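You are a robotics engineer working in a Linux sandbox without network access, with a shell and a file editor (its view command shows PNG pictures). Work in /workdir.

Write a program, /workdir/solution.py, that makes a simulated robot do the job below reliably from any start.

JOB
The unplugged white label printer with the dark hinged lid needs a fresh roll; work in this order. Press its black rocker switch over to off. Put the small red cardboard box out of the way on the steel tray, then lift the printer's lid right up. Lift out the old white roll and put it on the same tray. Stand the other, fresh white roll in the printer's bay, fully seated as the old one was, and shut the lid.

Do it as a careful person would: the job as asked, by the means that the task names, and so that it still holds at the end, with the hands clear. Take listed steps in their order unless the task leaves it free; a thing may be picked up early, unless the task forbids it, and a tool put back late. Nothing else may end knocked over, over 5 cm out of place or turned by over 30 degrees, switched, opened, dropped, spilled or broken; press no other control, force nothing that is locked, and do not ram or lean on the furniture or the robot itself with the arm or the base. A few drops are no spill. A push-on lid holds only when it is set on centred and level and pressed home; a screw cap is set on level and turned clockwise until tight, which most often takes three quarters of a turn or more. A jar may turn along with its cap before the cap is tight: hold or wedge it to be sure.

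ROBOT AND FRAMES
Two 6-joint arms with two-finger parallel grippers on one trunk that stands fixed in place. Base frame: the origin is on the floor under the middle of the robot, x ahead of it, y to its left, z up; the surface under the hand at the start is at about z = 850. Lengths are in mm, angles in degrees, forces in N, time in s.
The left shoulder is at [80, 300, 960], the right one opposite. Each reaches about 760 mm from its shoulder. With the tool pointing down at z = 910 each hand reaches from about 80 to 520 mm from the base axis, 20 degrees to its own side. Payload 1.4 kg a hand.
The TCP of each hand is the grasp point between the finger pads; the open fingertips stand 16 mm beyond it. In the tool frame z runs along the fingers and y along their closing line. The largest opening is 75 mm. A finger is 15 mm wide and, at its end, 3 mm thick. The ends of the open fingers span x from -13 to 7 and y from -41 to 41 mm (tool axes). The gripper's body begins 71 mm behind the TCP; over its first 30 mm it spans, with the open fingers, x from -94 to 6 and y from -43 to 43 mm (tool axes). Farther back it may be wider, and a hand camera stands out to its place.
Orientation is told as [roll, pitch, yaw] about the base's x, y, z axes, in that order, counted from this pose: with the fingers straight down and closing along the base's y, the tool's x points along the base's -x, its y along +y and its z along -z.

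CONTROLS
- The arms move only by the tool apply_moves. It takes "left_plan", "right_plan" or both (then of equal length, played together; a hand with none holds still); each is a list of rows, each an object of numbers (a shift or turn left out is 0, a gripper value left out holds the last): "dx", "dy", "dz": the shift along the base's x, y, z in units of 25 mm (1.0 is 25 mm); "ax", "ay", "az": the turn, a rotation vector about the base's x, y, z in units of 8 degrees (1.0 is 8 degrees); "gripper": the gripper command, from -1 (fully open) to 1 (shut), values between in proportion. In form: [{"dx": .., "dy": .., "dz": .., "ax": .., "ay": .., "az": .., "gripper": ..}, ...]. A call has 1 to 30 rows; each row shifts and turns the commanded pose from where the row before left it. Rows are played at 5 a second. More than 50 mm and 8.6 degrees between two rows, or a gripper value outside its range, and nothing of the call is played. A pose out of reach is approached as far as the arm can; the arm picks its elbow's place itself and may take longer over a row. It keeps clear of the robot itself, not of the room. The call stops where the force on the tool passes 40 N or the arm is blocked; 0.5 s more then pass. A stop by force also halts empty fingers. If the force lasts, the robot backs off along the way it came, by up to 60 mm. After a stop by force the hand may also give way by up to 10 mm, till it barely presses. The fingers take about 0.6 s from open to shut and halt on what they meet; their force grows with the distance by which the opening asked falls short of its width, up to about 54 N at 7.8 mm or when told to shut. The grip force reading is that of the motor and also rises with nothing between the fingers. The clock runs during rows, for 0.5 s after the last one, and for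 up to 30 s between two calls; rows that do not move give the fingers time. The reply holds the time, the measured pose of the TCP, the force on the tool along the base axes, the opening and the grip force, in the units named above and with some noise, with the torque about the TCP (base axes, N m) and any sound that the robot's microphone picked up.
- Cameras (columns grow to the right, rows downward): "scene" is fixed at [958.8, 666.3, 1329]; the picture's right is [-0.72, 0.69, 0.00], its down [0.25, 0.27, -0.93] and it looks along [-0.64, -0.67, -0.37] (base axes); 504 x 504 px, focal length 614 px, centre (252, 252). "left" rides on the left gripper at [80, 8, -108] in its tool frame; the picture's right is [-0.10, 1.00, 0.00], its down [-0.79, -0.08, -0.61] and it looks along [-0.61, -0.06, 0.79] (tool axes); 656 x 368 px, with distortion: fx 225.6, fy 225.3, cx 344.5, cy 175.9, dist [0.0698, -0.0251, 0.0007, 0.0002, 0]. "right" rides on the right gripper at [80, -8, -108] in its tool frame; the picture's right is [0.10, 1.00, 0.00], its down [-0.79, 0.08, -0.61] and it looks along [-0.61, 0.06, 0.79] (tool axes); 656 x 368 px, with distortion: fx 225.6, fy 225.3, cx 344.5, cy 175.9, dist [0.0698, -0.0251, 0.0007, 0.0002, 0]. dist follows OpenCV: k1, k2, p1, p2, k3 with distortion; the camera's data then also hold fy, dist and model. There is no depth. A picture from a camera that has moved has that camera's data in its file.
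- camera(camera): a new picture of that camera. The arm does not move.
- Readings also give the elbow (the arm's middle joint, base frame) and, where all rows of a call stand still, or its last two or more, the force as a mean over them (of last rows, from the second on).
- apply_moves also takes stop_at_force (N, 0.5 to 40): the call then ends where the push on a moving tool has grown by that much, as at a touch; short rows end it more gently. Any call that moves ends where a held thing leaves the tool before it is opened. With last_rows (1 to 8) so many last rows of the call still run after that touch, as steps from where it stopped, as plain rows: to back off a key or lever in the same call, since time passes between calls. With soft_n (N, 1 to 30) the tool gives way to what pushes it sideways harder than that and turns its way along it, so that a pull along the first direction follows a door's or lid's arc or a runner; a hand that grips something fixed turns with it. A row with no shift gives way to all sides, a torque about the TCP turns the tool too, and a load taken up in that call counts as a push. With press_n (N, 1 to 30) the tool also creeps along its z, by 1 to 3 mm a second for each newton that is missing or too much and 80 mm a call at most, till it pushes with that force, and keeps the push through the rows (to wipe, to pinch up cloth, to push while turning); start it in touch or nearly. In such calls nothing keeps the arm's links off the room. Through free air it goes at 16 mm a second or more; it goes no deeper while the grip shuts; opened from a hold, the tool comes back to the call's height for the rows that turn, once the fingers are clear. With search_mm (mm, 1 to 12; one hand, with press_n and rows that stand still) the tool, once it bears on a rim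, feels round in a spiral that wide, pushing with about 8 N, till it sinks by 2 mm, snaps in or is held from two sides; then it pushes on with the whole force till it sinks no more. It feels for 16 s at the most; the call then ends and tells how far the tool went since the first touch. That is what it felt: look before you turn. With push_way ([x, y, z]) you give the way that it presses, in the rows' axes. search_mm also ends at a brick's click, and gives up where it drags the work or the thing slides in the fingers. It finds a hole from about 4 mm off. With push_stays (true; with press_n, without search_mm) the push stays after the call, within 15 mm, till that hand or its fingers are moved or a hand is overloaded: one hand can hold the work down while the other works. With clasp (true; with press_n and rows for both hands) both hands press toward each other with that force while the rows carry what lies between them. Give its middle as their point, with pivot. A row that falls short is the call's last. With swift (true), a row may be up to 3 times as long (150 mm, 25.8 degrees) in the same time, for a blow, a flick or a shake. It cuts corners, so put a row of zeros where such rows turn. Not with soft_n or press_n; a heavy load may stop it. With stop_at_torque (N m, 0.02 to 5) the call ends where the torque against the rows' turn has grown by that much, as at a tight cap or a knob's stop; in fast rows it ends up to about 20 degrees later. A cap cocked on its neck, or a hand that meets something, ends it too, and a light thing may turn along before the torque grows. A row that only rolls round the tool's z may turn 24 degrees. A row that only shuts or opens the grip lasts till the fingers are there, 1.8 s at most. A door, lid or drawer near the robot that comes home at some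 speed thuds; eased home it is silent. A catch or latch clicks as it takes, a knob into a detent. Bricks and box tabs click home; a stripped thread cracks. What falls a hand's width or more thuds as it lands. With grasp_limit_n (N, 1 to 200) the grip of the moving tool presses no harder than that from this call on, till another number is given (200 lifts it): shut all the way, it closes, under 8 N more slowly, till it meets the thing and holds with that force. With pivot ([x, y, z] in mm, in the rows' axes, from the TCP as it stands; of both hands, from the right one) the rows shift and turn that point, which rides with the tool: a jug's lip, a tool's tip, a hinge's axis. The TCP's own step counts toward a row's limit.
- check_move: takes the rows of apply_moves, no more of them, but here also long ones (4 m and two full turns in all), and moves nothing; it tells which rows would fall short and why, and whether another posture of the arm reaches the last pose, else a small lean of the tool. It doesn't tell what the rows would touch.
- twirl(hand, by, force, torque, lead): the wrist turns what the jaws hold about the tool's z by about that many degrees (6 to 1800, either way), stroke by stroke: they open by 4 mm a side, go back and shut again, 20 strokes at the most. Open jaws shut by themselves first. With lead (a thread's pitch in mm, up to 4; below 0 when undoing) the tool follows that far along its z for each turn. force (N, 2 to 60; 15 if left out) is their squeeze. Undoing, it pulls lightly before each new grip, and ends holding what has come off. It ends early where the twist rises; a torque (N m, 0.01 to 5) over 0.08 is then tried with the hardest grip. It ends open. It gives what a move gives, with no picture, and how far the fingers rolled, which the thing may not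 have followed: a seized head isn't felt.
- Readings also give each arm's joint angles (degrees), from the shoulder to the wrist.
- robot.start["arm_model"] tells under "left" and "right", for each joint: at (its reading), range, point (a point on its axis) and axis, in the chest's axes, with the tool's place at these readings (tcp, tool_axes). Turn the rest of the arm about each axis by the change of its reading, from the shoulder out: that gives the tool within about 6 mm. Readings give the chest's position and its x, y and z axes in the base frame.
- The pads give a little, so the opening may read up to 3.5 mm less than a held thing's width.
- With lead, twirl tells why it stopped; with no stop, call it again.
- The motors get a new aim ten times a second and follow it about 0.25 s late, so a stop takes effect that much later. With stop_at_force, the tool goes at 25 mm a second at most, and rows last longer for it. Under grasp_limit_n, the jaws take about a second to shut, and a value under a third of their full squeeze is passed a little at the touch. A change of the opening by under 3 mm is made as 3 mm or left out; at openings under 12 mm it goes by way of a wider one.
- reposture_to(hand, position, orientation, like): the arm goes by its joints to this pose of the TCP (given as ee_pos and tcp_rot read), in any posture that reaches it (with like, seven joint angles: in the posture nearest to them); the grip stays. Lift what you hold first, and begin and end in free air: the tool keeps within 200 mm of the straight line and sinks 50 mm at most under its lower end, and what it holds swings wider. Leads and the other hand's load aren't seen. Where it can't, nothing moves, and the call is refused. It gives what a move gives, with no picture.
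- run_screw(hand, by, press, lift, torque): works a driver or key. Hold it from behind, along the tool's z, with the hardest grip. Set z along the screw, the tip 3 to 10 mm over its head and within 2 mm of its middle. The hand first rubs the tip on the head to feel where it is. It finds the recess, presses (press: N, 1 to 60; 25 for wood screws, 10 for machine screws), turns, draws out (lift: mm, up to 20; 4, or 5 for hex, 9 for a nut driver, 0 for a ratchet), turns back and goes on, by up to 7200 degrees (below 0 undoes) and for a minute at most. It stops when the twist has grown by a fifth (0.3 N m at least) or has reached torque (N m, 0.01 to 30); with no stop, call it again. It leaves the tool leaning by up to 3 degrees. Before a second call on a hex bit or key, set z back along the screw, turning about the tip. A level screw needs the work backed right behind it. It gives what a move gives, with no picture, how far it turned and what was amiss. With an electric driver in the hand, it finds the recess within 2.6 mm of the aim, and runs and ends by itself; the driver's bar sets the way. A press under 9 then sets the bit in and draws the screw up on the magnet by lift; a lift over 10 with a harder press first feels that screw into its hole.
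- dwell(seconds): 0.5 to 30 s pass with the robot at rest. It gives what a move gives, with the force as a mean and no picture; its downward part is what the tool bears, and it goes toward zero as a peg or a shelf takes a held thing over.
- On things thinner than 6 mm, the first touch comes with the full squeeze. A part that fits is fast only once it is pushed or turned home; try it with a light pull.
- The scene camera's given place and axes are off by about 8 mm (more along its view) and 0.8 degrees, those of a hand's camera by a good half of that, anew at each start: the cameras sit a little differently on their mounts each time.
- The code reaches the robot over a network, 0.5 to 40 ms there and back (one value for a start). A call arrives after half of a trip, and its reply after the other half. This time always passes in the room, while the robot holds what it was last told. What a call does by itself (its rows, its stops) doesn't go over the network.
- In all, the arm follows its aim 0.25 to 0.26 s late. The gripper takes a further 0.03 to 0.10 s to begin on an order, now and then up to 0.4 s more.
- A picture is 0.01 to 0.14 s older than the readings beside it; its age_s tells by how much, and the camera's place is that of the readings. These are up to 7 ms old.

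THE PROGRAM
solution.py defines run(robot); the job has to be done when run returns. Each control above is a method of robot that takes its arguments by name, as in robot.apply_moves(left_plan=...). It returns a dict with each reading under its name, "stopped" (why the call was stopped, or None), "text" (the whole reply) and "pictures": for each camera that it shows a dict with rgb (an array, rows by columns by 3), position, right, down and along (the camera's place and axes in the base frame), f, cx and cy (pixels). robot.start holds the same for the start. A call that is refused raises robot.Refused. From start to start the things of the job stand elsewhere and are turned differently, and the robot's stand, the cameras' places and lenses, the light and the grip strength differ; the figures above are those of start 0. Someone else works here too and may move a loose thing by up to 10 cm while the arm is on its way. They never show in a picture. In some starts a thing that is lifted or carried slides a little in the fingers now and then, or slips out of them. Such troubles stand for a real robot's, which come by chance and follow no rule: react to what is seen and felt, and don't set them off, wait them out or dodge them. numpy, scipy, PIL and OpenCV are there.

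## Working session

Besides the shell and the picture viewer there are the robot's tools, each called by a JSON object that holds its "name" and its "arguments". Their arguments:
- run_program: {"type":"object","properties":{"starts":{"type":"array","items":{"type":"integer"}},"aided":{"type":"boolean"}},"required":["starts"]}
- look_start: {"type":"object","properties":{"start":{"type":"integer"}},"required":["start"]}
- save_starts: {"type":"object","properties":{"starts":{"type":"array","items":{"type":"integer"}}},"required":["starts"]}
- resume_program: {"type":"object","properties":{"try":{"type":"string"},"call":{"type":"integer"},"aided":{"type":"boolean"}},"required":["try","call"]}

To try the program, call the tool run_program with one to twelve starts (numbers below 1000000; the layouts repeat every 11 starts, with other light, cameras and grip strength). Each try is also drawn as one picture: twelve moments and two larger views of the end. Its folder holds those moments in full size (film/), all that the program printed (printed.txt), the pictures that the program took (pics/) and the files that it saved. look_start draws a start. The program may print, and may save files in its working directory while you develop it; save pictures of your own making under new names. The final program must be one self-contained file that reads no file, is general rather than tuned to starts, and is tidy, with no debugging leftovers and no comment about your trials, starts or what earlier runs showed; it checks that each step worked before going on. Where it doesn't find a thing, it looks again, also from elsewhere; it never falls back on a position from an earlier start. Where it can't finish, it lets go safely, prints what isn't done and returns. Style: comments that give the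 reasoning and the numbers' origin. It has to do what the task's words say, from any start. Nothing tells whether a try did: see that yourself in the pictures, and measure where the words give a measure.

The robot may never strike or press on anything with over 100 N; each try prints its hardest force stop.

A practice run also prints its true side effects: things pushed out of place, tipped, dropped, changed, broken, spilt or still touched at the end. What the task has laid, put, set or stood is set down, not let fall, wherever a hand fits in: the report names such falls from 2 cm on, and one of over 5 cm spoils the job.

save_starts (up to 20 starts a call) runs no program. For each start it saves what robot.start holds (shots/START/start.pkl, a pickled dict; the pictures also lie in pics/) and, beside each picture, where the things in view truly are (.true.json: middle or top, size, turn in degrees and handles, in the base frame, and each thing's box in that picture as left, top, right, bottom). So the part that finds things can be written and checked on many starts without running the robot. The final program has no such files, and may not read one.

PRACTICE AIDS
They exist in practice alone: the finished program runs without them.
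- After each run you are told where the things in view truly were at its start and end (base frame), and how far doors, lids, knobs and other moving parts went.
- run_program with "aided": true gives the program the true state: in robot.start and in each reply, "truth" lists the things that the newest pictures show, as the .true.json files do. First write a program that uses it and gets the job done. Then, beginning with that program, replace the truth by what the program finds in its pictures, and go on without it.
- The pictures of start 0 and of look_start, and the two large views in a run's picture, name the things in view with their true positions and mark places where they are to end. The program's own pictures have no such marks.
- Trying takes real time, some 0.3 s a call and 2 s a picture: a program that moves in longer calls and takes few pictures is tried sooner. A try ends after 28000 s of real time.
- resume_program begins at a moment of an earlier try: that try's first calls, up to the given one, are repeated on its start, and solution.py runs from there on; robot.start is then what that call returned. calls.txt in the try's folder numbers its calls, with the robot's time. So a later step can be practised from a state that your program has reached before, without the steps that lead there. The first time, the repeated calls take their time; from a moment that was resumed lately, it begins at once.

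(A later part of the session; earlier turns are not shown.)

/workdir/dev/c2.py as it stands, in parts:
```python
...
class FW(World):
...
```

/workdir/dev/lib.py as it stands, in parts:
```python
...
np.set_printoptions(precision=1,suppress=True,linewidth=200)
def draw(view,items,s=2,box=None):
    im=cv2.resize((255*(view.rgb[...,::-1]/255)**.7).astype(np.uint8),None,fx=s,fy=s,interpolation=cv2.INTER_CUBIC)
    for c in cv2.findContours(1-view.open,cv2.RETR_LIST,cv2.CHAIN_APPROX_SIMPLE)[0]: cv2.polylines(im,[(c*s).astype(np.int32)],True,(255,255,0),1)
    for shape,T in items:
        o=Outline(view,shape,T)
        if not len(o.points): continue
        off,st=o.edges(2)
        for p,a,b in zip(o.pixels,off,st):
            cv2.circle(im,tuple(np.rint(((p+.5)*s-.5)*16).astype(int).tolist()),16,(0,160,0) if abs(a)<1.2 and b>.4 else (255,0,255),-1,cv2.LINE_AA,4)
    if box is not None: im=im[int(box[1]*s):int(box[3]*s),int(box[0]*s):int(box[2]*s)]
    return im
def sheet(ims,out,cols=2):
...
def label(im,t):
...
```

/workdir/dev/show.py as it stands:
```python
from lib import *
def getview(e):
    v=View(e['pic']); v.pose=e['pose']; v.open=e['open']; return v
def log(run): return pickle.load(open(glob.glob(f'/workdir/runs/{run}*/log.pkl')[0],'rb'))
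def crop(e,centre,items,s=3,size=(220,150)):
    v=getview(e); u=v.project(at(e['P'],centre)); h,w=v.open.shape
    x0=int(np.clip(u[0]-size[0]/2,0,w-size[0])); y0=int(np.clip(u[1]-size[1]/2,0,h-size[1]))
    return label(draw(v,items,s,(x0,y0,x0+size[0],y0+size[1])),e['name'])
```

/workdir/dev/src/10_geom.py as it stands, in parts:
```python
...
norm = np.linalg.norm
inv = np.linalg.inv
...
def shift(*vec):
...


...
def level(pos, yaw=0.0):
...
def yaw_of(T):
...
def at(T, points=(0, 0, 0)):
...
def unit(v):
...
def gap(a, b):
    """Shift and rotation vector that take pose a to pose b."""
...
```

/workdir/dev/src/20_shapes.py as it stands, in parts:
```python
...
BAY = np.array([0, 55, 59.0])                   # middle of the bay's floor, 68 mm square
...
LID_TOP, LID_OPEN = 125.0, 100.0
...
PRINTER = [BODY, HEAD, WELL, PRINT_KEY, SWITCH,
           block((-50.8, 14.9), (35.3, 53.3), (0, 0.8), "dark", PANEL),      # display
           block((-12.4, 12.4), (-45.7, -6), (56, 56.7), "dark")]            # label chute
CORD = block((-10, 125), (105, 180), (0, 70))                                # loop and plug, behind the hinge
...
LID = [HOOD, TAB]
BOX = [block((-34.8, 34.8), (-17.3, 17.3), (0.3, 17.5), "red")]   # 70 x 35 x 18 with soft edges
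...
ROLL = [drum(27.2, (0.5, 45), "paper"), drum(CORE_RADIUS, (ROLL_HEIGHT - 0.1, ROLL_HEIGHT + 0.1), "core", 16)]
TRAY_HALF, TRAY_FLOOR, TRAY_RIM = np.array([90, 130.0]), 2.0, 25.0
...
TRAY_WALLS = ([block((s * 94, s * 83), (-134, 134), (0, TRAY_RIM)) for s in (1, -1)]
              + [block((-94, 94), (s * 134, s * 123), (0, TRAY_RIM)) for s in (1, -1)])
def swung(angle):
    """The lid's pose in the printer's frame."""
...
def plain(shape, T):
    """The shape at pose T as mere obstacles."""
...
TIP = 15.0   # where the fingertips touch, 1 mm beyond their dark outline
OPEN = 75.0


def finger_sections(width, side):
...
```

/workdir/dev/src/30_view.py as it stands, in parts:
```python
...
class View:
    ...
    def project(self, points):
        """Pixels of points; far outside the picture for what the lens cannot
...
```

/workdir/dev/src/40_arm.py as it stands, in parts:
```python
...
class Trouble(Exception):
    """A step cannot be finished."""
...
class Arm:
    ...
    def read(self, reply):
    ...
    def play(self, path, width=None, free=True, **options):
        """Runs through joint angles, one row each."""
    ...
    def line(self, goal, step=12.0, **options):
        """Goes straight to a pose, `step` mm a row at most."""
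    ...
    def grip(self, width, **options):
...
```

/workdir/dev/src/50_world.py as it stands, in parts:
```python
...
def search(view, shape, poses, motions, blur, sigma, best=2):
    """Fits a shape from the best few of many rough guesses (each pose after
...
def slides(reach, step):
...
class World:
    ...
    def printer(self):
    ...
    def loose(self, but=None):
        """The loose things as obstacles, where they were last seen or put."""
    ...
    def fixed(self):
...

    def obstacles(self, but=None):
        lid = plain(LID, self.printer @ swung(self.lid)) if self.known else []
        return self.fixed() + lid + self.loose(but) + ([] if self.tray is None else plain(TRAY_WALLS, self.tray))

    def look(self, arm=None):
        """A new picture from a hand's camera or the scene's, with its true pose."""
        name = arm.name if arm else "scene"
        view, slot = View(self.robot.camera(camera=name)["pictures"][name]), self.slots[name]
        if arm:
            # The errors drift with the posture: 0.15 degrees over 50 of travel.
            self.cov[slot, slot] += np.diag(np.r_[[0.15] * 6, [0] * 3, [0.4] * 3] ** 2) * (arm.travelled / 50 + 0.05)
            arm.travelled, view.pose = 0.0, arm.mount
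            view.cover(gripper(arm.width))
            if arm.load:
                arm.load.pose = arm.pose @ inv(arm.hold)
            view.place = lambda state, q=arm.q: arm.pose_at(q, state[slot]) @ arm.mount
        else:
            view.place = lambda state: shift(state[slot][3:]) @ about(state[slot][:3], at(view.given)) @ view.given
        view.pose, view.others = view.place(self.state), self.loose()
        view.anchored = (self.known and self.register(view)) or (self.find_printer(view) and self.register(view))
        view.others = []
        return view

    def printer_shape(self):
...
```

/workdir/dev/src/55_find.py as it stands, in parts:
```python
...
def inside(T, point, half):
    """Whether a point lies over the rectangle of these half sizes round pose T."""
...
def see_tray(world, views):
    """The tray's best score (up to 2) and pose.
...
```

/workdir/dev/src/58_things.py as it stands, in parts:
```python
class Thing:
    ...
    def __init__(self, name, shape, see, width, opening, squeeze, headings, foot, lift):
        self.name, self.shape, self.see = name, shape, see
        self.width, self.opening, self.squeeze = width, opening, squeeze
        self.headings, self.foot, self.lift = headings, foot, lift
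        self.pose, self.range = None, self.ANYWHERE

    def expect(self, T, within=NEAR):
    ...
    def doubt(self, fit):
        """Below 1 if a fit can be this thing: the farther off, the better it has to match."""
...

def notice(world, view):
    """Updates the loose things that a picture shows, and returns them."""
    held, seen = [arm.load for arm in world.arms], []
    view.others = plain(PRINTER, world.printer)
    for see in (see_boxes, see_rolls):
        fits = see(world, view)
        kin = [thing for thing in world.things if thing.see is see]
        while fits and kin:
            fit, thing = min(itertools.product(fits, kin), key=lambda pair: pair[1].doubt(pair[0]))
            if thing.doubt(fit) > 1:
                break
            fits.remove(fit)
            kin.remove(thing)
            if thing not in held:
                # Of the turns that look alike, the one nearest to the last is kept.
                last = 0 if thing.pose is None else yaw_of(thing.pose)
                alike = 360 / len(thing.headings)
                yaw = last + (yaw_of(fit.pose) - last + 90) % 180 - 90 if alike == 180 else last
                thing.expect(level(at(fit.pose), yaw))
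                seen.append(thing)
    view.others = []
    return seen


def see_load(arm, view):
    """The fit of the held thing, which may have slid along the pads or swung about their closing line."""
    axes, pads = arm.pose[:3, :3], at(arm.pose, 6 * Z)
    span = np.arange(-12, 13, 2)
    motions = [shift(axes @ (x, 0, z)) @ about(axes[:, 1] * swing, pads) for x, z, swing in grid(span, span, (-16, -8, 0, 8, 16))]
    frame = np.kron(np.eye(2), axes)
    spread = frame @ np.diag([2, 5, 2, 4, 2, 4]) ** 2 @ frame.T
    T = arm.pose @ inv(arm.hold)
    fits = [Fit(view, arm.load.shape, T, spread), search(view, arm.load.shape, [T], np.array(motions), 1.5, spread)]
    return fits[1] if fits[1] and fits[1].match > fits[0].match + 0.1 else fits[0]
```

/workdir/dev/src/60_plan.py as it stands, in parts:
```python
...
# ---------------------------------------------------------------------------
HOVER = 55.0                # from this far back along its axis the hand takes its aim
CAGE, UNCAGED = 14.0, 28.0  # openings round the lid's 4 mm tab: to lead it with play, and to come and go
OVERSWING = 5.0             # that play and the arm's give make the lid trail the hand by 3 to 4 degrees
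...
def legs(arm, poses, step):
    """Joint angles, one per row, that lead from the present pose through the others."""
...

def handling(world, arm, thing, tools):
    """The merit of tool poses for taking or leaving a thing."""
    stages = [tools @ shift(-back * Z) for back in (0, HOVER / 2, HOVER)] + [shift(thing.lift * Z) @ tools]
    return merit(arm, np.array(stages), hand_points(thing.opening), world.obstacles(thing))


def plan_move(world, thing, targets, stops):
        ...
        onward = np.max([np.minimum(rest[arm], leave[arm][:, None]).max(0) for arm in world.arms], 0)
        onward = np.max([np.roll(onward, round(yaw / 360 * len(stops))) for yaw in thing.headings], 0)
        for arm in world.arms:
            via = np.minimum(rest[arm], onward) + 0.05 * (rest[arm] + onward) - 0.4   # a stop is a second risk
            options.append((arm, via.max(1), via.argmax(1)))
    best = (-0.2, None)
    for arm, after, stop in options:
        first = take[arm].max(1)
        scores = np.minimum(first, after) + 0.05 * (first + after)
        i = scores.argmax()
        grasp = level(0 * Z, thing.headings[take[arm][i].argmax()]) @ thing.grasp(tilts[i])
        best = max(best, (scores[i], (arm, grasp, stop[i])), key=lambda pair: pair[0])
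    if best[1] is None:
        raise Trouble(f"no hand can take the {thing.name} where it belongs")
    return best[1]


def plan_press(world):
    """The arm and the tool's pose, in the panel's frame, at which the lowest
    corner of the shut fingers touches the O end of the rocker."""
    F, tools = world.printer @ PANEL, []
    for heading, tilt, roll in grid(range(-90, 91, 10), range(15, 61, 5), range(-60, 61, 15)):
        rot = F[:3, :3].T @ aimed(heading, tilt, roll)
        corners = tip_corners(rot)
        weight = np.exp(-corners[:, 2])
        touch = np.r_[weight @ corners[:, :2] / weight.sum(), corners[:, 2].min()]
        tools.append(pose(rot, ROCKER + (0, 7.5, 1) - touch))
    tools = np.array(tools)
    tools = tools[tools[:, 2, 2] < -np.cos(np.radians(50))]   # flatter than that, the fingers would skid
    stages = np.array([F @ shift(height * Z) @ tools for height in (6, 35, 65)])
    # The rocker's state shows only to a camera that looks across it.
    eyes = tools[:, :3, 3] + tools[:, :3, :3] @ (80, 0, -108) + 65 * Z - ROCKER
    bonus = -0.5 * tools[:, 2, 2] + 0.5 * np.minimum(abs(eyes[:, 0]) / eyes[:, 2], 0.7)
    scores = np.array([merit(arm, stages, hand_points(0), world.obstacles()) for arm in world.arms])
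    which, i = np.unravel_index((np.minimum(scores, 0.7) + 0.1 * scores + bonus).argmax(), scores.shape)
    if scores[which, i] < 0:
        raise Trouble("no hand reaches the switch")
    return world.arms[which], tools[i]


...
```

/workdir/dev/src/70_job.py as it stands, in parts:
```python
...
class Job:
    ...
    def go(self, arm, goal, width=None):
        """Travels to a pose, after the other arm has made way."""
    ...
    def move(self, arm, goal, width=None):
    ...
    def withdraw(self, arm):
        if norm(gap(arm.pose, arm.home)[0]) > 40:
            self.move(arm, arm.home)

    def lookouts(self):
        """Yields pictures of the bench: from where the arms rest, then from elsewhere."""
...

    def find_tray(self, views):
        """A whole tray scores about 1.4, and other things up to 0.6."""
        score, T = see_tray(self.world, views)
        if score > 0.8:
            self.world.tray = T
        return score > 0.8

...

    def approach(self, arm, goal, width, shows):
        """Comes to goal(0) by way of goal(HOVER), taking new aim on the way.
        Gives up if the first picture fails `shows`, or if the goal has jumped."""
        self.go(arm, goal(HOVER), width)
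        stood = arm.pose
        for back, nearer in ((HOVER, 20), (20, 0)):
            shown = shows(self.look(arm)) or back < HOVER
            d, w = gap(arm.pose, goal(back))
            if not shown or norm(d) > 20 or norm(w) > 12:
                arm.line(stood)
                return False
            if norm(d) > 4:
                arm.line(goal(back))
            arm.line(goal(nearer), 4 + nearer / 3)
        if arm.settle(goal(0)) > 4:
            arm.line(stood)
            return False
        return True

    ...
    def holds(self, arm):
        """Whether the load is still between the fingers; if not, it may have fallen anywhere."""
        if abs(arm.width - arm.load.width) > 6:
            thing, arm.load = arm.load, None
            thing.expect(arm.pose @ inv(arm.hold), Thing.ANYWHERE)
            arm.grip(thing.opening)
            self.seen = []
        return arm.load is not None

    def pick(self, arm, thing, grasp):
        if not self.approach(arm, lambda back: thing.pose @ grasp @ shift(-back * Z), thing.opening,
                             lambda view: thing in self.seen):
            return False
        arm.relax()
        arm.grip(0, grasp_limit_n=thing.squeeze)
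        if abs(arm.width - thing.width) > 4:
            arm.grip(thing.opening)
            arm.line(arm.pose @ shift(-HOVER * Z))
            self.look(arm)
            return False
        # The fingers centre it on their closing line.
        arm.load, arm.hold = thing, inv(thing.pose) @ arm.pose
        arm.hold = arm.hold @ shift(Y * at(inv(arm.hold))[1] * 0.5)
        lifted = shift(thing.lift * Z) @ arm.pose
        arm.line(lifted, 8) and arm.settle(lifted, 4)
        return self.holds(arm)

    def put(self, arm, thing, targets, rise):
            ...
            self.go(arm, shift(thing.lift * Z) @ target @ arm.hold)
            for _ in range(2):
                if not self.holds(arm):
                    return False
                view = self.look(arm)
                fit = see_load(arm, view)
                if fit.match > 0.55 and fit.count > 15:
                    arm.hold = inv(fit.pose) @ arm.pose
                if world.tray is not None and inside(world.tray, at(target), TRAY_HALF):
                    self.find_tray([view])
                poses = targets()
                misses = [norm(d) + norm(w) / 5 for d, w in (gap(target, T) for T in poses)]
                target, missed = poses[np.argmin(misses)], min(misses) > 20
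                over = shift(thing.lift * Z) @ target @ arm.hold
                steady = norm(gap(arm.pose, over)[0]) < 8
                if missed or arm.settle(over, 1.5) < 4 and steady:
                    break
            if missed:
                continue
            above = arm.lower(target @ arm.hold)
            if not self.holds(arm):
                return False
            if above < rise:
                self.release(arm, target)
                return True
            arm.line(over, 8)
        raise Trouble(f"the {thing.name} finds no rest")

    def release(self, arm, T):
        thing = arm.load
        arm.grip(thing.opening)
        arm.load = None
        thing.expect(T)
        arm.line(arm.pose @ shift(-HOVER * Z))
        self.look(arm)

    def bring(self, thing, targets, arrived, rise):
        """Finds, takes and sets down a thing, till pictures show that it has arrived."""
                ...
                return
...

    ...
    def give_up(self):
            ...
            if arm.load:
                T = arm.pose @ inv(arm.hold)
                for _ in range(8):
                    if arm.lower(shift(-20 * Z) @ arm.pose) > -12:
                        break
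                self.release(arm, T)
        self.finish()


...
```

```bash
cd /workdir; cut -c1-210 runs/008_start3/trace.txt | head -130
```

```text
[3] travel left [ 350.  300. 1030.] h0 t15 r0 err [ 1.4 -0.1 -1.5] t 5.5
[4] travel right [ 350. -300. 1030.] h0 t15 r0 err [-0.7  0.8 -1.6] t 7.2
[5] look 0 right lookouts A [-530.5   89.2   -2.3] P [532.3 -91.8  -1.1] old roll [ 571.5 -288.1  850. ]
[6] look 1 right lookouts A [ 0.7 -0.4  0.3] P [531.2 -91.9  -1.3] fresh roll [ 568.7 -288.2  850.2]
[7] look 2 scene lookouts A  P [522.4 -87.3  -0. ] red box [530.3 -18.6 974.4] -41 fresh roll [ 560.4 -281.2  849.7]
[8] look 3 left lookouts A [ 2.8  3.4 -2.8] P [520.2 -88.3   0.1]
[8]   tray 1.46 [508. 252. 850.] -27
[9] travel right [ 563.7 -212.4  961.1] h60 t45 r45 err [ 3.7 -1.1  5.3] t 16.5
[10] look 4 right approach A [ 4.5 -4.4 -0.1] P [515.7 -88.8   0.4] red box [522.8 -41.2 977.1] -21 fresh roll [ 553.6 -283.8  850.7]
[13] look 5 right approach A [ 0.8  0.  -1.6] P [515.  -89.    0.4] fresh roll [ 553.5 -283.8  850.8]
[14] settle right [-0.4  0.   0.1] -> [-0.4  0.   0.1] 14
[14] == approach True
[16]   reply right None ['heard: click'] w 0.0 F [ 0.7 -1.6  5.3] [ 559.7 -180.2  910. ] h60 t45 r45
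[18] look 6 right switch_off A [0.2 0.8 1.3] P [514.8 -89.    0.4] fresh roll [ 553.2 -283.6  850.1]
[18]   rocker -5.17469602723501
[18] == switch_off None
[19] travel right [ 350. -300. 1030.] h0 t15 r0 err [1.2 0.5 1.4] t 31.8
[20] look 7 right lookouts A [-0.3  1.  -0.1] P [514.5 -89.2   0.5]
[21] look 8 scene lookouts A  P [514.4 -89.1   0.5] red box [521.9 -20.8 974.6] -40 fresh roll [ 554.  -282.9  849.6]
[21] plan red box left [518.6 -18.  994.1] h-40 t46 r-0 None
[22] travel left [ 488.4    7.6 1032.3] h-40 t46 r-0 err [ 0.  -0.8  2.7] t 43.1
[23] look 9 left approach A [-3.4  0.5 -0.4] P [515.7 -89.7   0.4] red box [526.3 -26.8 973.6] -41
[26] look 10 left approach A [-0.6 -0.  -0.1] P [516.4 -89.9   0.3] red box [526.9 -27.1 973.8] -41
[27] settle left [-0.1  0.1 -0.4] -> [-0.1  0.1 -0.4] 27
[27] == approach True
[29] grip left 0 34.3 [ 0.6 -0.4 -0.5]
[30] settle left [ 0.1 -0.1  0. ] -> [ 0.1 -0.1  0. ] 30
[30] == pick True
[31] travel left [456.9 237.2 890.4] h-7 t46 r-0 err [-2.   0.9 -1.1] t 59.3
[32] look 11 left put A [0.8 0.3 2.8] P [516.9 -90.4   0.3]
[32]   load 0.93 50 [ 1.  -0.5 -0.3] [-1.2 -0.8  0.1]
[32]   tray 0.82 [500. 256. 850.] -27
[33] settle left [ 8.1 -3.3  1.3] -> [ 0.1 -1.1 -0.4] 33
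[34] look 12 left put A [-0.6  0.7 -0.4] P [516.9 -90.5   0.3]
[34]   load 1.0 54 [ 0.  -0.1 -0.1] [-0.   0.1 -0.1]
[34]   tray 0.82 [500. 252. 850.] -27
[35] settle left [-0.3  3.5 -0.9] -> [-0.9  0.3 -1.1] 35
[43] lower left -1.2 [ 3.3 -0.1 -1.2] [1.7 0.1 0.4]
[44] grip left 62 62.4 [0. 0. 0.]
[46] look 13 left release A [-0.3 -0.   0.3] P [517.2 -90.6   0.3]
[46] == put True
[47] travel left [ 350.  300. 1030.] h0 t15 r0 err [ 0.3 -1.3 -0.8] t 81.2
[48] look 14 right lookouts A [-0.5  0.2 -0.3] P [517.1 -90.8   0.3]
[49] look 15 scene lookouts A  P [517.1 -90.8   0.3] fresh roll [ 556.  -284.7  849.7]
[50] look 16 left lookouts A [-0.   0.  -0.2] P [517.  -90.8   0.3] red box [456.  233.7 851.3] -7
[50] == bring None
[51] travel right [ 447.  -113.3  961.1] h20 t80 r90 err [ 1.  -0.5 -6.3] t 89.5
[52] look 17 right approach A [ 0.7  1.5 -2.6] P [517.  -90.5   0.3]
[52]   lid 0.0 0.71
[55] look 18 right approach A [-0.   0.1 -0.2] P [516.9 -90.4   0.2]
[55]   lid 0.0 0.66
[59] settle right [-1.6 -0.3  0.9] -> [-0.4  0.3 -0.8] 59
[59] == approach True
[60] grip right 14.0 14.0 [ 0.5 -0.1 -0.2]
[62] look 19 right swing_lid A [ 0.  -0.2 -1.1] P [516.9 -90.3   0.2] fresh roll [ 556.8 -288.3  849.3] old roll [517.5 -35.5 909.9]
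[64] look 20 right swing_lid - [0. 0. 0.] P [516.9 -90.3   0.2] old roll [520.5 -38.  908.6]
[67] grip right 28.0 28.1 [ 0.1  0.4 -0.1]
[69] look 21 right swing_lid - [0. 0. 0.] P [516.9 -90.3   0.2]
[69]   lid 98.0 0.89
[69] == swing_lid None
[70] travel right [ 350. -300. 1030.] h0 t15 r0 err [-2. -1. -0.] t 123.2
[71] look 22 right lookouts A [ 0.8 -2.   1.2] P [517.  -90.2   0.2] fresh roll [ 556.7 -283.9  849.8] old roll [516.5 -34.5 910.4]
[71] plan old roll left [511.6 -35.7 949.8] h14 t58 r0 None
[72] travel left [466.3 -46.9 979. ] h14 t58 r0 err [2.2 2.2 4.1] t 132.7
[73] look 23 left approach A [-2.8 -2.9  0.6] P [516.9 -90.2   0.3] old roll [564.7 -16.3 905.7]
[74] == approach False
[74] == pick False
[74] plan old roll right [562.5 -20.  946.6] h59 t46 r-0 3
[75] travel left [ 350.  300. 1030.] h0 t15 r0 err [-1.3 -1.1  0.3] t 142.1
[76] travel right [542.1 -53.9 984.8] h59 t46 r-0 err [1.7 1.1 0.7] t 146.1
[77] look 24 right approach A [-0.1  0.1  0. ] P [516.9 -90.2   0.2] old roll [516.7 -34.1 911.2]
[78] == approach False
[78] == pick False
[78] plan old roll left [511.7 -35.3 950.6] h14 t58 r0 None
[79] travel right [ 350. -300. 1030.] h0 t15 r0 err [-2.8  0.1  0.8] t 153.8
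[80] travel left [466.4 -46.5 979.7] h14 t58 r0 err [2.9 2.7 1.7] t 159.8
[81] look 25 left approach A [-0.2  0.1  0. ] P [516.9 -90.2   0.2] old roll [567.8 -15.2 905.8]
[82] == approach False
[82] == pick False
[82] plan old roll right [565.8 -19.3 946.3] h64 t50 r-0 3
[83] travel left [ 350.  300. 1030.] h0 t15 r0 err [-1.3 -0.6 -5. ] t 169.2
[84] travel right [547.3 -57.1 981.7] h64 t50 r-0 err [ 2.4  0.7 -0.6] t 173.2
[85] look 26 right approach A [ 0.  -0.4 -0.1] P [516.8 -90.2   0.2] old roll [516.9 -31.9 910.9]
[86] == approach False
[86] == pick False
[86] plan old roll left [512.  -33.1 950.3] h14 t58 r0 None
[87] travel right [ 350. -300. 1030.] h0 t15 r0 err [-2.8  1.2 -1.4] t 181.5
[88] travel left [466.7 -44.3 979.4] h14 t58 r0 err [2.2 2.2 1.9] t 187.8
[89] look 27 left approach A [0.1 0.5 0.7] P [516.9 -90.2   0.2] old roll [569.  -30.8 906.1]
[90] == approach False
[90] == pick False
[90] plan old roll right [564.1 -32.5 945.5] h19 t58 r0 3
[91] travel left [ 350.  300. 1030.] h0 t15 r0 err [-2.1 -1.3  0.6] t 198.4
[92] travel right [520.  -47.6 974.6] h19 t58 r0 err [ 1.9 -0.7 -0.8] t 202.4
[93] look 28 right approach A [-1.7  1.9 -1.1] P [516.8 -90.2   0.2]
[94] == approach False
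[94] == pick False
[95] travel right [ 350. -300. 1030.] h0 t15 r0 err [-0.1 -0.6  2.7] t 207.6
[96] look 29 right lookouts A [ 1.  -1.6  0.4] P [516.9 -90.1   0.2] fresh roll [ 556.7 -283.4  849.9] old roll [515.9 -34.8 910.3]
[96] plan old roll left [511.  -36.  949.7] h14 t58 r0 None
[97] travel left [465.7 -47.2 978.8] h14 t58 r0 err [2.5 1.5 0.9] t 218.6
[98] look 30 left approach A [-0.1 -0.8 -0.9] P [516.9 -90.1   0.2]
[99] == approach False
[99] == pick False
[100] travel left [ 350.  300. 1030.] h0 t15 r0 err [-0.5 -0.9  1.5] t 225.7
[101] look 31 right lookouts A [ 0.1 -0.1  0.2] P [516.9 -90.1   0.2] old roll [515.4 -35.1 910.1] fresh roll [ 556.4 -283.5  849.4]
[101] plan old roll left [510.4 -36.3 949.5] h14 t58 r-0 None
[102] travel left [465.1 -47.5 978.7] h14 t58 r-0 err [ 1.3  3.6 -0.9] t 235.2
[103] look 32 left approach A [-0.1  0.2  0.1] P [516.9 -90.1   0.2]
[104] == approach False
[104] == pick False
[105] travel left [ 350.  300. 1030.] h0 t15 r0 err [ 2.2 -1.1  2.1] t 242.1
[106] look 33 right lookouts A [ 0.2 -0.1  0.3] P [516.9 -90.1   0.2] old roll [515.2 -35.5 910.1] fresh roll [ 555.6 -283.6  849.7]
[106] plan old roll left [510.2 -36.7 949.5] h14 t58 r-0 None
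[107] travel left [464.9 -47.9 978.6] h14 t58 r-0 err [ 2.9  2.5 -0.5] t 250.8
[108] look 34 left approach A [-0.3 -0.2 -0.2] P [516.9 -90.1   0.2]
[109] == approach False
[109] == pick False
[110] travel left [ 350.  300. 1030.] h0 t15 r0 err [-2.  -1.4 -0.2] t 257.6
[111] look 35 right lookouts A [ 0.1 -0.1  0.3] P [516.9 -90.1   0.2] fresh roll [ 555.6 -283.3  849.7] old roll [514.7 -36.  910.4]
[111] plan old roll left [509.8 -37.2 949.8] h14 t58 r-0 None
[112] travel left [464.5 -48.4 978.9] h14 t58 r-0 err [1.9 2.9 0.2] t 266.4
[113] look 36 left approach A [ 0.  -0.3  0.1] P [516.9 -90.1   0.2]
[114] == approach False
[114] == pick False
[115] travel left [ 350.  300. 1030.] h0 t15 r0 err [ 1.1 -1.1 -0.7] t 273.3
[116] look 37 right lookouts A [ 0.1 -0.1  0.2] P [517.  -90.1   0.2] fresh roll [ 555.5 -283.7  849.7] old roll [514.6 -36.2 910.5]
[116] plan old roll left [509.7 -37.4 949.9] h14 t58 r-0 None
[117] travel left [464.4 -48.6 979. ] h14 t58 r-0 err [1.6 0.6 1.7] t 281.9
[118] look 38 left approach A [ 0.2  0.6 -0.2] P [517.  -90.1   0.2]
```

```bash
cd /workdir/dev; cat > v.py <<'EOF'
from show import *
# v.py run idx... : log pictures with outlines
run=sys.argv[1]; L=log(run); ims=[]; s=float(os.environ.get('S',1))
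for i in map(int,sys.argv[2:]):
    e=L[i]; v=getview(e); items=[]
    if os.environ.get('O','1')=='1':
        items=[(PRINTER+plain(LID,swung(e['lid'])),e['P'])]+[(BOX if n=='red box' else ROLL,T) for n,T in e['things'].items() if T is not None]
    im=draw(v,items,s) if s==int(s) else cv2.resize(draw(v,items,2),None,fx=s/2,fy=s/2,interpolation=cv2.INTER_AREA)
    ims.append(label(im,e['name']))
sheet(ims,'/tmp/v.png',int(os.environ.get('C',2)))
EOF
sed -i 's/^def draw(view,items,s=2,box=None):/def draw(view,items,s=2,box=None):\n    s=int(s)/' lib.py
O=0 python v.py 008 23 24 13 14
```

```text
(no output)
```

View /tmp/v.png

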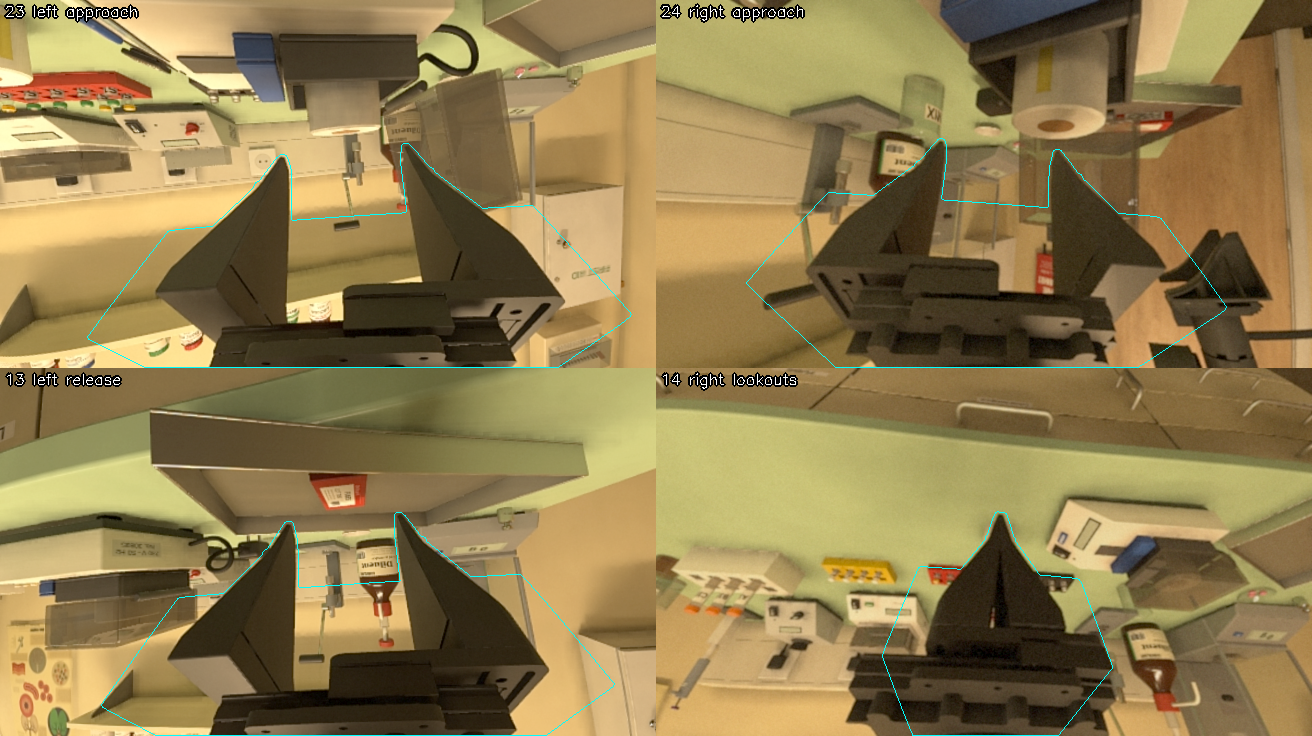

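```bash
cd /workdir/dev; cat > t_track.py <<'EOF'
from c2 import *
run=sys.argv[1]; L=log(run)
true={'old roll':lambda i:level((0,55,59)),'fresh roll':lambda i:level((37,-193,0)),'red box':lambda i:level((10,62,125),-41) if i<11 else level((-60,325,2),-7)}
rng=np.random.default_rng(0)
for i,e in enumerate(L[:36]):
    v=getview(e); W=FW(e['P'],e['lid']); W.tray=e['tray']; out=[e['name']]
    for n,f in true.items():
        if n==e['load']: continue
        T=e['P']@f(i); sh=BOX if n=='red box' else ROLL
        v.others=plain(PRINTER,W.printer)+plain(LID,W.printer@swung(W.lid))+([] if W.tray is None else plain(TRAY_WALLS,W.tray))
        r=[]
        for off in (6,45):
            a=rng.uniform(0,6.3); G=shift(off*np.cos(a),off*np.sin(a),0)@T
            fit=search(v,sh,[G],slides(12,2),1.5,[1,1,4,5,5,1.5])
            if fit and fit.count>5: r.append(f'{off}: {fit.match:.2f}/{fit.count:.0f}/{fit.share:.1f} {gap(T,fit.pose)[0]}')
        if r: out.append(n[:5]+' '+' '.join(r))
    print(' | '.join(out))
EOF
python t_track.py 008
```

```text
0 right lookouts | fresh 6: 0.96/49/1.0 [ 6.3 -2.5 -0.1] 45: 0.63/12/0.4 [59.3  0.9  0.3]
1 right lookouts | fresh 6: 0.94/49/1.0 [ 4.9 -2.5  0.2] 45: 0.52/10/0.4 [56.2 -3.3  0.3]
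2 scene lookouts | old r 45: 0.30/9/0.5 [43.8 -4.4 -0.2] | fresh 6: 1.00/58/1.0 [ 1.1 -1.  -0.2] 45: 0.30/17/1.0 [ 8.  49.5 -0.2] | red b 6: 0.88/30/1.0 [-1.   5.1 -0.2] 45: 0.31/10/1.0 [-30.9 -10.6  -0.1]
3 left lookouts | old r 45: 0.28/9/0.7 [-41.8  32.5  -0. ] | red b 6: 0.42/8/1.0 [ 5.  -6.  -0.3]
4 right approach | fresh 6: 0.93/52/0.6 [-0.3 -2.2  0.6] 45: 0.15/9/0.8 [35.6 -4.4  0. ] | red b 6: 0.64/28/1.0 [-2.  -7.2  1.9] 45: 0.59/27/1.0 [-10.7 -24.5   2.1]
5 right approach | fresh 6: 0.79/56/0.7 [ 0.5 -2.   0.7] | red b 6: 0.71/23/0.7 [ -2.4 -10.    1. ]
6 right switch_off | fresh 6: 0.95/62/0.7 [ 0.1 -1.9  0.1] 45: 0.16/9/0.6 [-17.9  30.8   0.1] | red b 6: 0.61/28/1.0 [ -2.  -12.4   1.8] 45: 0.37/14/1.0 [-11.8  36.8   1.4]
7 right lookouts | old r 45: 0.25/6/0.5 [-39.5  31.3  -0.2] | fresh 6: 1.00/12/0.2 [ 1.4 -1.1  0.2] | red b 6: 0.48/13/1.0 [ 6.8  9.7 -0.5] 45: 0.41/12/1.0 [-19.6 -23.    1.1]
8 scene lookouts | fresh 6: 1.00/58/1.0 [ 1.2 -1.3 -0.1] 45: 0.26/15/1.0 [-9.2 50.7 -0.2] | red b 6: 0.88/30/1.0 [-0.9  5.2 -0.2] 45: 0.22/7/1.0 [37.  25.9  0.2]
9 left approach | fresh 6: 0.94/32/0.8 [ 1.3 -8.7 -0.5] 45: 0.31/10/0.8 [  9.2 -31.   -0.1] | red b 6: 1.00/50/1.0 [ 0.7  1.2 -1.1] 45: 0.30/12/1.0 [39.   4.  -0.1]
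10 left approach | red b 6: 1.00/43/0.7 [ 0.8  0.9 -1. ] 45: 0.20/10/0.9 [-16.9 -27.4  -0.3]
11 left put
12 left put
13 left release | old r 45: 0.25/7/0.7 [-53.1   7.3   0.1] | red b 6: 1.00/28/0.5 [ 4.3  1.  -0.5] 45: 0.52/22/0.7 [-29.8   5.5  -0.2]
14 right lookouts | old r 45: 0.30/10/0.6 [-51.9  11.7  -0. ] | fresh 6: 1.00/12/0.2 [ 3.9 -1.4  0.1]
15 scene lookouts | old r 45: 0.39/13/0.6 [ 47.  -30.3   0. ] | fresh 6: 1.00/58/1.0 [ 1.  -1.  -0.4] 45: 0.19/9/0.8 [  9.1 -38.8  -0.3] | red b 6: 1.00/16/0.6 [-4.2  9.5  0.1]
16 left lookouts | red b 6: 0.97/34/0.9 [-0.1  0.1 -0.1] 45: 0.44/12/0.9 [39.8 -5.8 -0.2]
17 right approach | old r 45: 0.27/9/0.5 [ 11.3 -49.7   0.9]
18 right approach | old r 45: 0.41/18/0.4 [-43.4 -14.4   0.1]
19 right swing_lid | old r 6: 0.97/33/0.4 [ 2.3 -0.5  0.4] | fresh 6: 0.93/42/0.9 [ 2.  -4.9 -0.6] 45: 0.29/14/1.0 [49.1 -5.6 -0.3]
20 right swing_lid | old r 6: 1.00/21/0.3 [ 3.9 -2.7 -0.4] 45: 0.26/7/0.4 [33.7  8.3  0.1]
21 right swing_lid
22 right lookouts | old r 6: 1.00/31/0.6 [0.6 1.7 0.8] | fresh 6: 1.00/45/0.8 [ 1.5 -0.9  0.1] 45: 0.14/7/1.0 [-37.4 -10.    0.1]
23 left approach | old r 6: 0.72/32/0.6 [6.2 3.  0.5] 45: 0.23/17/0.9 [-32.   22.2   0.2] | fresh 6: 0.55/9/0.3 [ 1.3 -3.1  0.1]
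24 right approach | old r 6: 0.93/53/0.6 [0.2 1.8 2. ] 45: 0.21/14/0.7 [-27.6 -22.5  -0. ] | red b 6: 0.33/8/0.8 [-13.2  -9.6  -0.2]
25 left approach | old r 6: 0.73/32/0.6 [14.6  6.5  0. ] 45: 0.43/22/0.7 [ 30.5 -52.5   0.4] | fresh 6: 0.63/9/0.2 [-16.6  12.3   0.3]
26 right approach | old r 6: 0.81/44/0.6 [0.6 5.4 1.5] 45: 0.19/14/0.7 [-18.1 -24.1   0.3]
27 left approach | old r 6: 0.78/34/0.6 [15.2  5.8  0.1] 45: 0.68/28/0.6 [28.6 10.5 -0.8] | fresh 6: 0.46/6/0.2 [-8.7  5.8 -0. ]
28 right approach | old r 6: 0.47/28/0.6 [2.3 3.  1.1] 45: 0.29/9/0.4 [-4.9 49.9  0.6]
29 right lookouts | old r 6: 1.00/29/0.6 [-0.5  0.6  1. ] | fresh 6: 0.93/50/1.0 [ 1.7 -0.6  0.1]
30 left approach | old r 6: 0.73/32/0.6 [9.4 4.2 0.7] 45: 0.42/17/0.6 [33.1 -0.9 -0.5] | fresh 6: 0.66/11/0.3 [ 13.6 -13.9   0.3]
31 right lookouts | old r 6: 1.00/30/0.6 [-0.8  0.6  0.7] 45: 0.26/14/1.0 [-35.1 -52.1  -0.2] | fresh 6: 0.94/51/1.0 [ 1.4 -0.6 -0.3] 45: 0.19/10/1.0 [14.4 30.8  0.1]
32 left approach | old r 6: 0.49/22/0.6 [6.9 3.  0.8] 45: 0.29/26/0.9 [-34.5 -11.5   1.1] | fresh 6: 0.28/6/0.4 [15.4 -5.4  0.3]
33 right lookouts | old r 6: 1.00/30/0.6 [-1.2  0.1  0.7] 45: 0.33/15/0.9 [-41.4 -22.7   0.2] | fresh 6: 1.00/54/1.0 [ 0.9 -0.8 -0.2] 45: 0.22/12/1.0 [ 12.4 -32.9   0.2]
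34 left approach | old r 6: 0.72/32/0.6 [9.6 4.4 0.8] 45: 0.27/8/0.4 [ 6.3 52.2  0.1] | fresh 6: 0.56/9/0.3 [ 3.6 -4.5 -0.4] 45: 0.26/12/0.9 [19.3 44.5 -0.1]
35 right lookouts | old r 6: 1.00/30/0.6 [-1.3 -0.2  0.9] | fresh 6: 1.00/54/1.0 [ 0.6 -0.4 -0.1] 45: 0.15/8/1.0 [  7.4 -35.4   0.1]
```

```bash
cd /workdir/dev; cat > /tmp/z.py <<'EOF'
import sys; sys.path.insert(0,'/workdir/dev')
from c2 import *
L=log('008'); ims=[]
for i in (23,25,28,32):
    e=L[i]; v=getview(e); T=e['P']@level(BAY); v.others=plain(PRINTER,e['P'])
    u=v.project(at(T,(0,0,30))); b=(int(u[0]-80),int(u[1]-55),int(u[0]+80),int(u[1]+55))
    ims.append(label(draw(v,[(ROLL,T)],4,b),e['name']))
sheet(ims,'/tmp/v.png',2)
EOF
python /tmp/z.py
```

```text
(no output)
```

View /tmp/v.png

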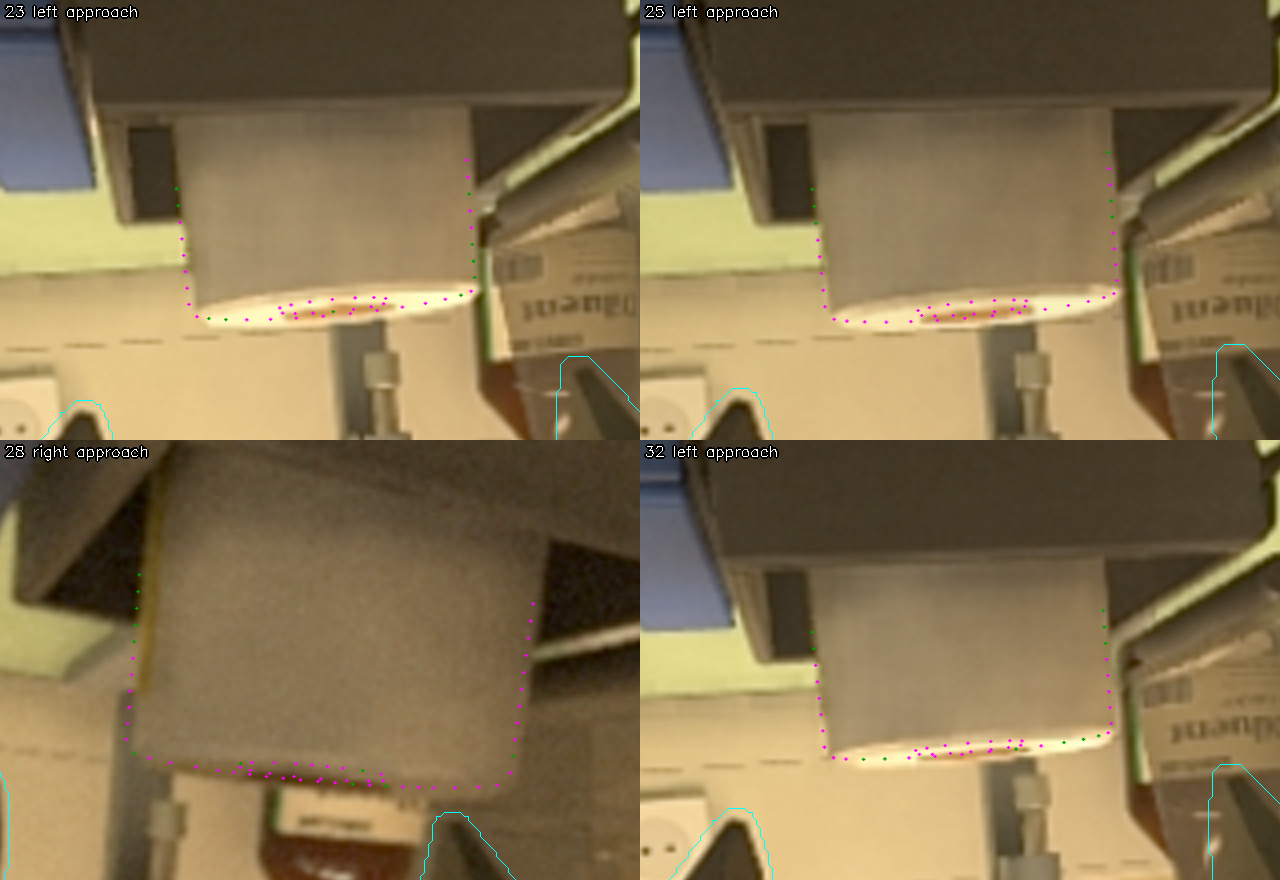

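```bash
cd /workdir/dev; python - <<'EOF'
def sub(p,*pairs):
    s=open(p).read()
    for a,b in zip(pairs[::2],pairs[1::2]):
        assert s.count(a)==1,(p,a,s.count(a)); s=s.replace(a,b)
    open(p,'w').write(s)
import inspect
open('ed.py','w').write('''def sub(p,*pairs):
    p='/workdir/dev/src/'+p if '/' not in p else p
    s=open(p).read()
    for a,b in zip(pairs[::2],pairs[1::2]):
        assert s.count(a)==1,(p,a,s.count(a)); s=s.replace(a,b)
    open(p,'w').write(s)
def between(p,a,b,new):
    p='/workdir/dev/src/'+p
    s=open(p).read(); i=s.index(a); j=s.index(b,i) if b else len(s); open(p,'w').write(s[:i]+new+s[j:])
''')
from ed import sub,between
between('58_things.py','def notice(','def see_load','''def notice(world, view):
    """Updates the loose things that a picture shows, and returns them."""
    held, seen = [arm.load for arm in world.arms], []
    view.others = world.screens()
    for see in (see_boxes, see_rolls):
        kin = [thing for thing in world.things if thing.see is see]
        # A partly hidden thing is still known by its outline near its last place.
        tracked = [search(view, thing.shape, [thing.pose], slides(12, 2), 1.5, [1, 1, 4, 5, 5, 1.5])
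                   for thing in kin if thing.pose is not None]
        fits = see(world, view) + [fit for fit in tracked if fit and fit.match > 0.78 and fit.count > 15]
        # A camera less than 11 degrees over a thing's top cannot tell how far off it is.
        fits = [fit for fit in fits if unit(at(view.pose) - at(fit.pose, kin[0].height * Z))[2] > 0.19]
        while fits and kin:
            fit, thing = min(itertools.product(fits, kin), key=lambda pair: pair[1].doubt(pair[0]))
            if thing.doubt(fit) > 1:
                break
            fits = [other for other in fits if norm(at(other.pose) - at(fit.pose)) > 45]
            kin.remove(thing)
            if thing not in held:
                # Of the turns that look alike, the one nearest to the last is kept.
                last, alike = 0 if thing.pose is None else yaw_of(thing.pose), 360 / len(thing.headings)
                thing.expect(level(at(fit.pose), last + (yaw_of(fit.pose) - last + alike / 2) % alike - alike / 2))
                seen.append(thing)
    view.others = []
    return seen


''')
sub('58_things.py','''        self.pose, self.range = None, self.ANYWHERE
''','''        self.height = shape[0].corners[:, 2].max()
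        self.pose, self.range = None, self.ANYWHERE
''')
sub('50_world.py','''    def obstacles(self, but=None):
        lid = plain(LID, self.printer @ swung(self.lid)) if self.known else []
        return self.fixed() + lid + self.loose(but) + ([] if self.tray is None else plain(TRAY_WALLS, self.tray))
''','''    def screens(self):
        """What may hide a loose thing."""
        printer = plain(self.printer_shape(), self.printer) if self.known else []
        return printer + ([] if self.tray is None else plain(TRAY_WALLS, self.tray))

    def obstacles(self, but=None):
        return self.screens() + (plain([CORD], self.printer) if self.known else []) + self.loose(but)
''')
sub('60_plan.py','''def handling(world, arm, thing, tools):
    """The merit of tool poses for taking or leaving a thing."""
    stages = [tools @ shift(-back * Z) for back in (0, HOVER / 2, HOVER)] + [shift(thing.lift * Z) @ tools]
''','''def backed(tools, back):
    """Tool poses drawn back along their axes. A flat hand also rises over the
    last part, till its camera looks down on the thing by some 18 degrees."""
    drawn = tools @ shift(-back * Z)
    camera = (tools[..., :3, :3] @ (EYE - HOVER * Z))[..., 2]
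    drawn[..., 2, 3] += np.maximum(64 - camera, 0) * max(back - CLOSE, 0) / (HOVER - CLOSE)
    return drawn


def handling(world, arm, thing, tools):
    """The merit of tool poses for taking or leaving a thing."""
    stages = [backed(tools, back) for back in (0, CLOSE, HOVER)] + [shift(thing.lift * Z) @ tools]
''','''HOVER = 55.0                # from this far back along its axis the hand takes its aim
''','''HOVER, CLOSE = 55.0, 20.0   # from this far back along its axis the hand takes its aim, and takes it again
''','tools[:, :3, :3] @ (80, 0, -108)','tools[:, :3, :3] @ EYE',
'''        scores = np.minimum(first, after) + 0.05 * (first + after)
''','''        # A steeper hand sees more and sweeps less of the bench.
        scores = np.minimum(first, after) + 0.05 * (first + after) - 0.01 * np.maximum(tilts - 40, 0)
''')
sub('20_shapes.py','OPEN = 75.0\n','OPEN = 75.0\nEYE = np.array([80, 0, -108.0])   # about where the hand\'s camera is\n')
between('70_job.py','    def look(','    def go(','''    def look(self, arm=None):
        world = self.world
        view = world.look(arm)
        if world.known and self.box.pose is None:
            # The box is in the lid's way and the old roll under it; pictures have to bear that out.
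            self.box.expect(world.printer @ shift(0, 57, LID_TOP))
            self.old.expect(world.printer @ shift(BAY))
        self.seen = notice(world, view) if world.known else []
        return view

''')
between('70_job.py','    def find_tray(','    def approach(','''    def find_tray(self):
        """A whole tray scores about 1.4, and other things up to 0.6."""
        world, views = self.world, []
        for view in self.lookouts():
            views = views[-2:] + [view]
            if len(views) == 3 and world.known:
                for each in views:
                    each.pose = each.place(world.state)
                score, T = see_tray(world, views)
                if score > 0.85:
                    world.tray = T
                    return
        raise Trouble(f"the {'tray' if world.known else 'printer'} is not to be seen")

    def tray_stays(self, view):
        """From close by, the tray's mirroring walls shift it by up to 10 mm."""
        score, T = see_tray(self.world, [view])
        d, w = gap(self.world.tray, T)
        return score > 0.5 and norm(d) + 2 * norm(w) < 24

    def survey(self):
        for arm in self.arms:
            arm.line(shift(60 * Z) @ arm.pose, 25)
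        self.find_tray()

''')
sub('70_job.py','''            self.move(arm, arm.home)
''','''            self.move(arm, arm.home, None if arm.load else OPEN)   # shut fingers would be in the camera's way
''','((HOVER, 20), (20, 0))','((HOVER, CLOSE), (CLOSE, 0))',
'''                arm.line(stood)
                return False
            if norm(d) > 4:''','''                if back < HOVER:
                    arm.line(stood)
                return False
            if norm(d) > 4:''',
'thing.pose @ grasp @ shift(-back * Z), thing.opening,\n                             lambda view','backed(thing.pose @ grasp, back), thing.opening, lambda view',
'''            arm.grip(thing.opening)
            arm.line(arm.pose @ shift(-HOVER * Z))
            self.look(arm)
            return False
''','''            self.let_go(arm, thing)
            return False
''','[1] * 0.5)','[1])',
'''                if world.tray is not None and inside(world.tray, at(target), TRAY_HALF):
                    self.find_tray([view])
''','''                if inside(world.tray, at(target), TRAY_HALF) and not self.tray_stays(view):
                    self.find_tray()
                    missed = True
                    break
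''','''                self.release(arm, target)
''','''                thing.expect(target)
                self.let_go(arm, thing)
''','''                self.release(arm, T)
''','''                arm.load.expect(arm.pose @ inv(arm.hold))
                self.let_go(arm, arm.load)
''','''                T = arm.pose @ inv(arm.hold)
''','')
between('70_job.py','    def release(','    def bring(','''    def let_go(self, arm, thing):
        arm.grip(thing.opening)
        arm.load = None
        arm.play(legs(arm, [backed(arm.pose, back) for back in (CLOSE, HOVER)], 12))
        self.look(arm)

''')
EOF
./mk.sh dbg.py; python /tmp/t_plan.py | grep -v fresh
```

```text
0 P[520. -40.] press right h60 t45 r45
    red box left h-69 t46 r0 1.03 ->  h5 t46 r0 1.09
    lid left h15 t80 r90
    old left h10 t46 r-0 1.02 ->  h-5 t46 r0 1.12
1 P[470. -90.] press right h50 t35 r45
    red box right h59 t42 r0 1.04 ->  h65 t42 r0 0.96
    lid left h10 t80 r90
    old left h10 t46 r-0 1.01 ->  h5 t46 r-0 1.12
2 P[ 520. -140.] press right h50 t40 r45
    red box right h23 t30 r0 1.07 ->  h49 t30 r-0 1.08
    lid right h25 t80 r90
    old right h25 t46 r0 1.06 ->  h54 t46 r-0 1.10
3 P[520. -90.] press right h60 t45 r45
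    red box left h-41 t46 r0 1.06 ->  h-7 t46 r0 1.08
    lid right h20 t80 r90
    old left h10 t54 r-0 1.01 ->  h3 t54 r0 1.12
4 P[ 520. -140.] press right h50 t40 r45
    red box right h74 t50 r-0 0.58 ->  h20 t50 r-0 0.84
    lid right h25 t80 r90
    old right h25 t58 r-0 1.04 ->  h45 t58 r0 1.05
5 P[ 520. -140.] press right h50 t40 r45
    red box right h33 t34 r0 1.07 ->  h45 t34 r0 1.08
    lid right h25 t80 r90
    old left h5 t58 r0 0.51 ->  h0 t58 r-0 1.05
6 P[570. -90.] press right h50 t50 r45
    red box left h-46 t50 r0 0.37 ->  h-12 t50 r0 0.84
    lid right h15 t80 r90
    old left h5 t58 r0 0.52 ->  h-47 t58 r0 1.01
7 P[470. -40.] press right h50 t35 r45
    red box right h73 t46 r0 1.03 ->  h69 t46 r-0 1.03
    lid right h15 t80 r90
    old left h10 t42 r-0 1.02 ->  h-1 t42 r-0 1.12
8 P[470. -40.] press right h50 t35 r45
    red box right h66 t50 r-0 1.04 ->  h34 t50 r0 0.38
    lid right h15 t80 r90
    old left h10 t42 r-0 1.02 ->  h4 t42 r-0 1.12
9 P[520. -90.] press right h60 t45 r45
    red box left h-71 t54 r-0 0.77 -> stop h-40 t54 r-0 1.05
    red box left h-40 t46 r-0 1.06 ->  h-20 t46 r0 1.08
    lid right h20 t80 r90
    old left h10 t54 r-0 1.01 ->  h-0 t54 r0 1.12
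10 P[520. -40.] press right h60 t45 r45
    red box right h82 t58 r0 0.28 -> stop h0 t58 r0 1.02
    red box left h0 t46 r0 1.03 ->  h11 t46 r-0 1.09
    lid left h15 t80 r90
    old left h10 t46 r-0 1.02 ->  h-9 t46 r0 1.12
```

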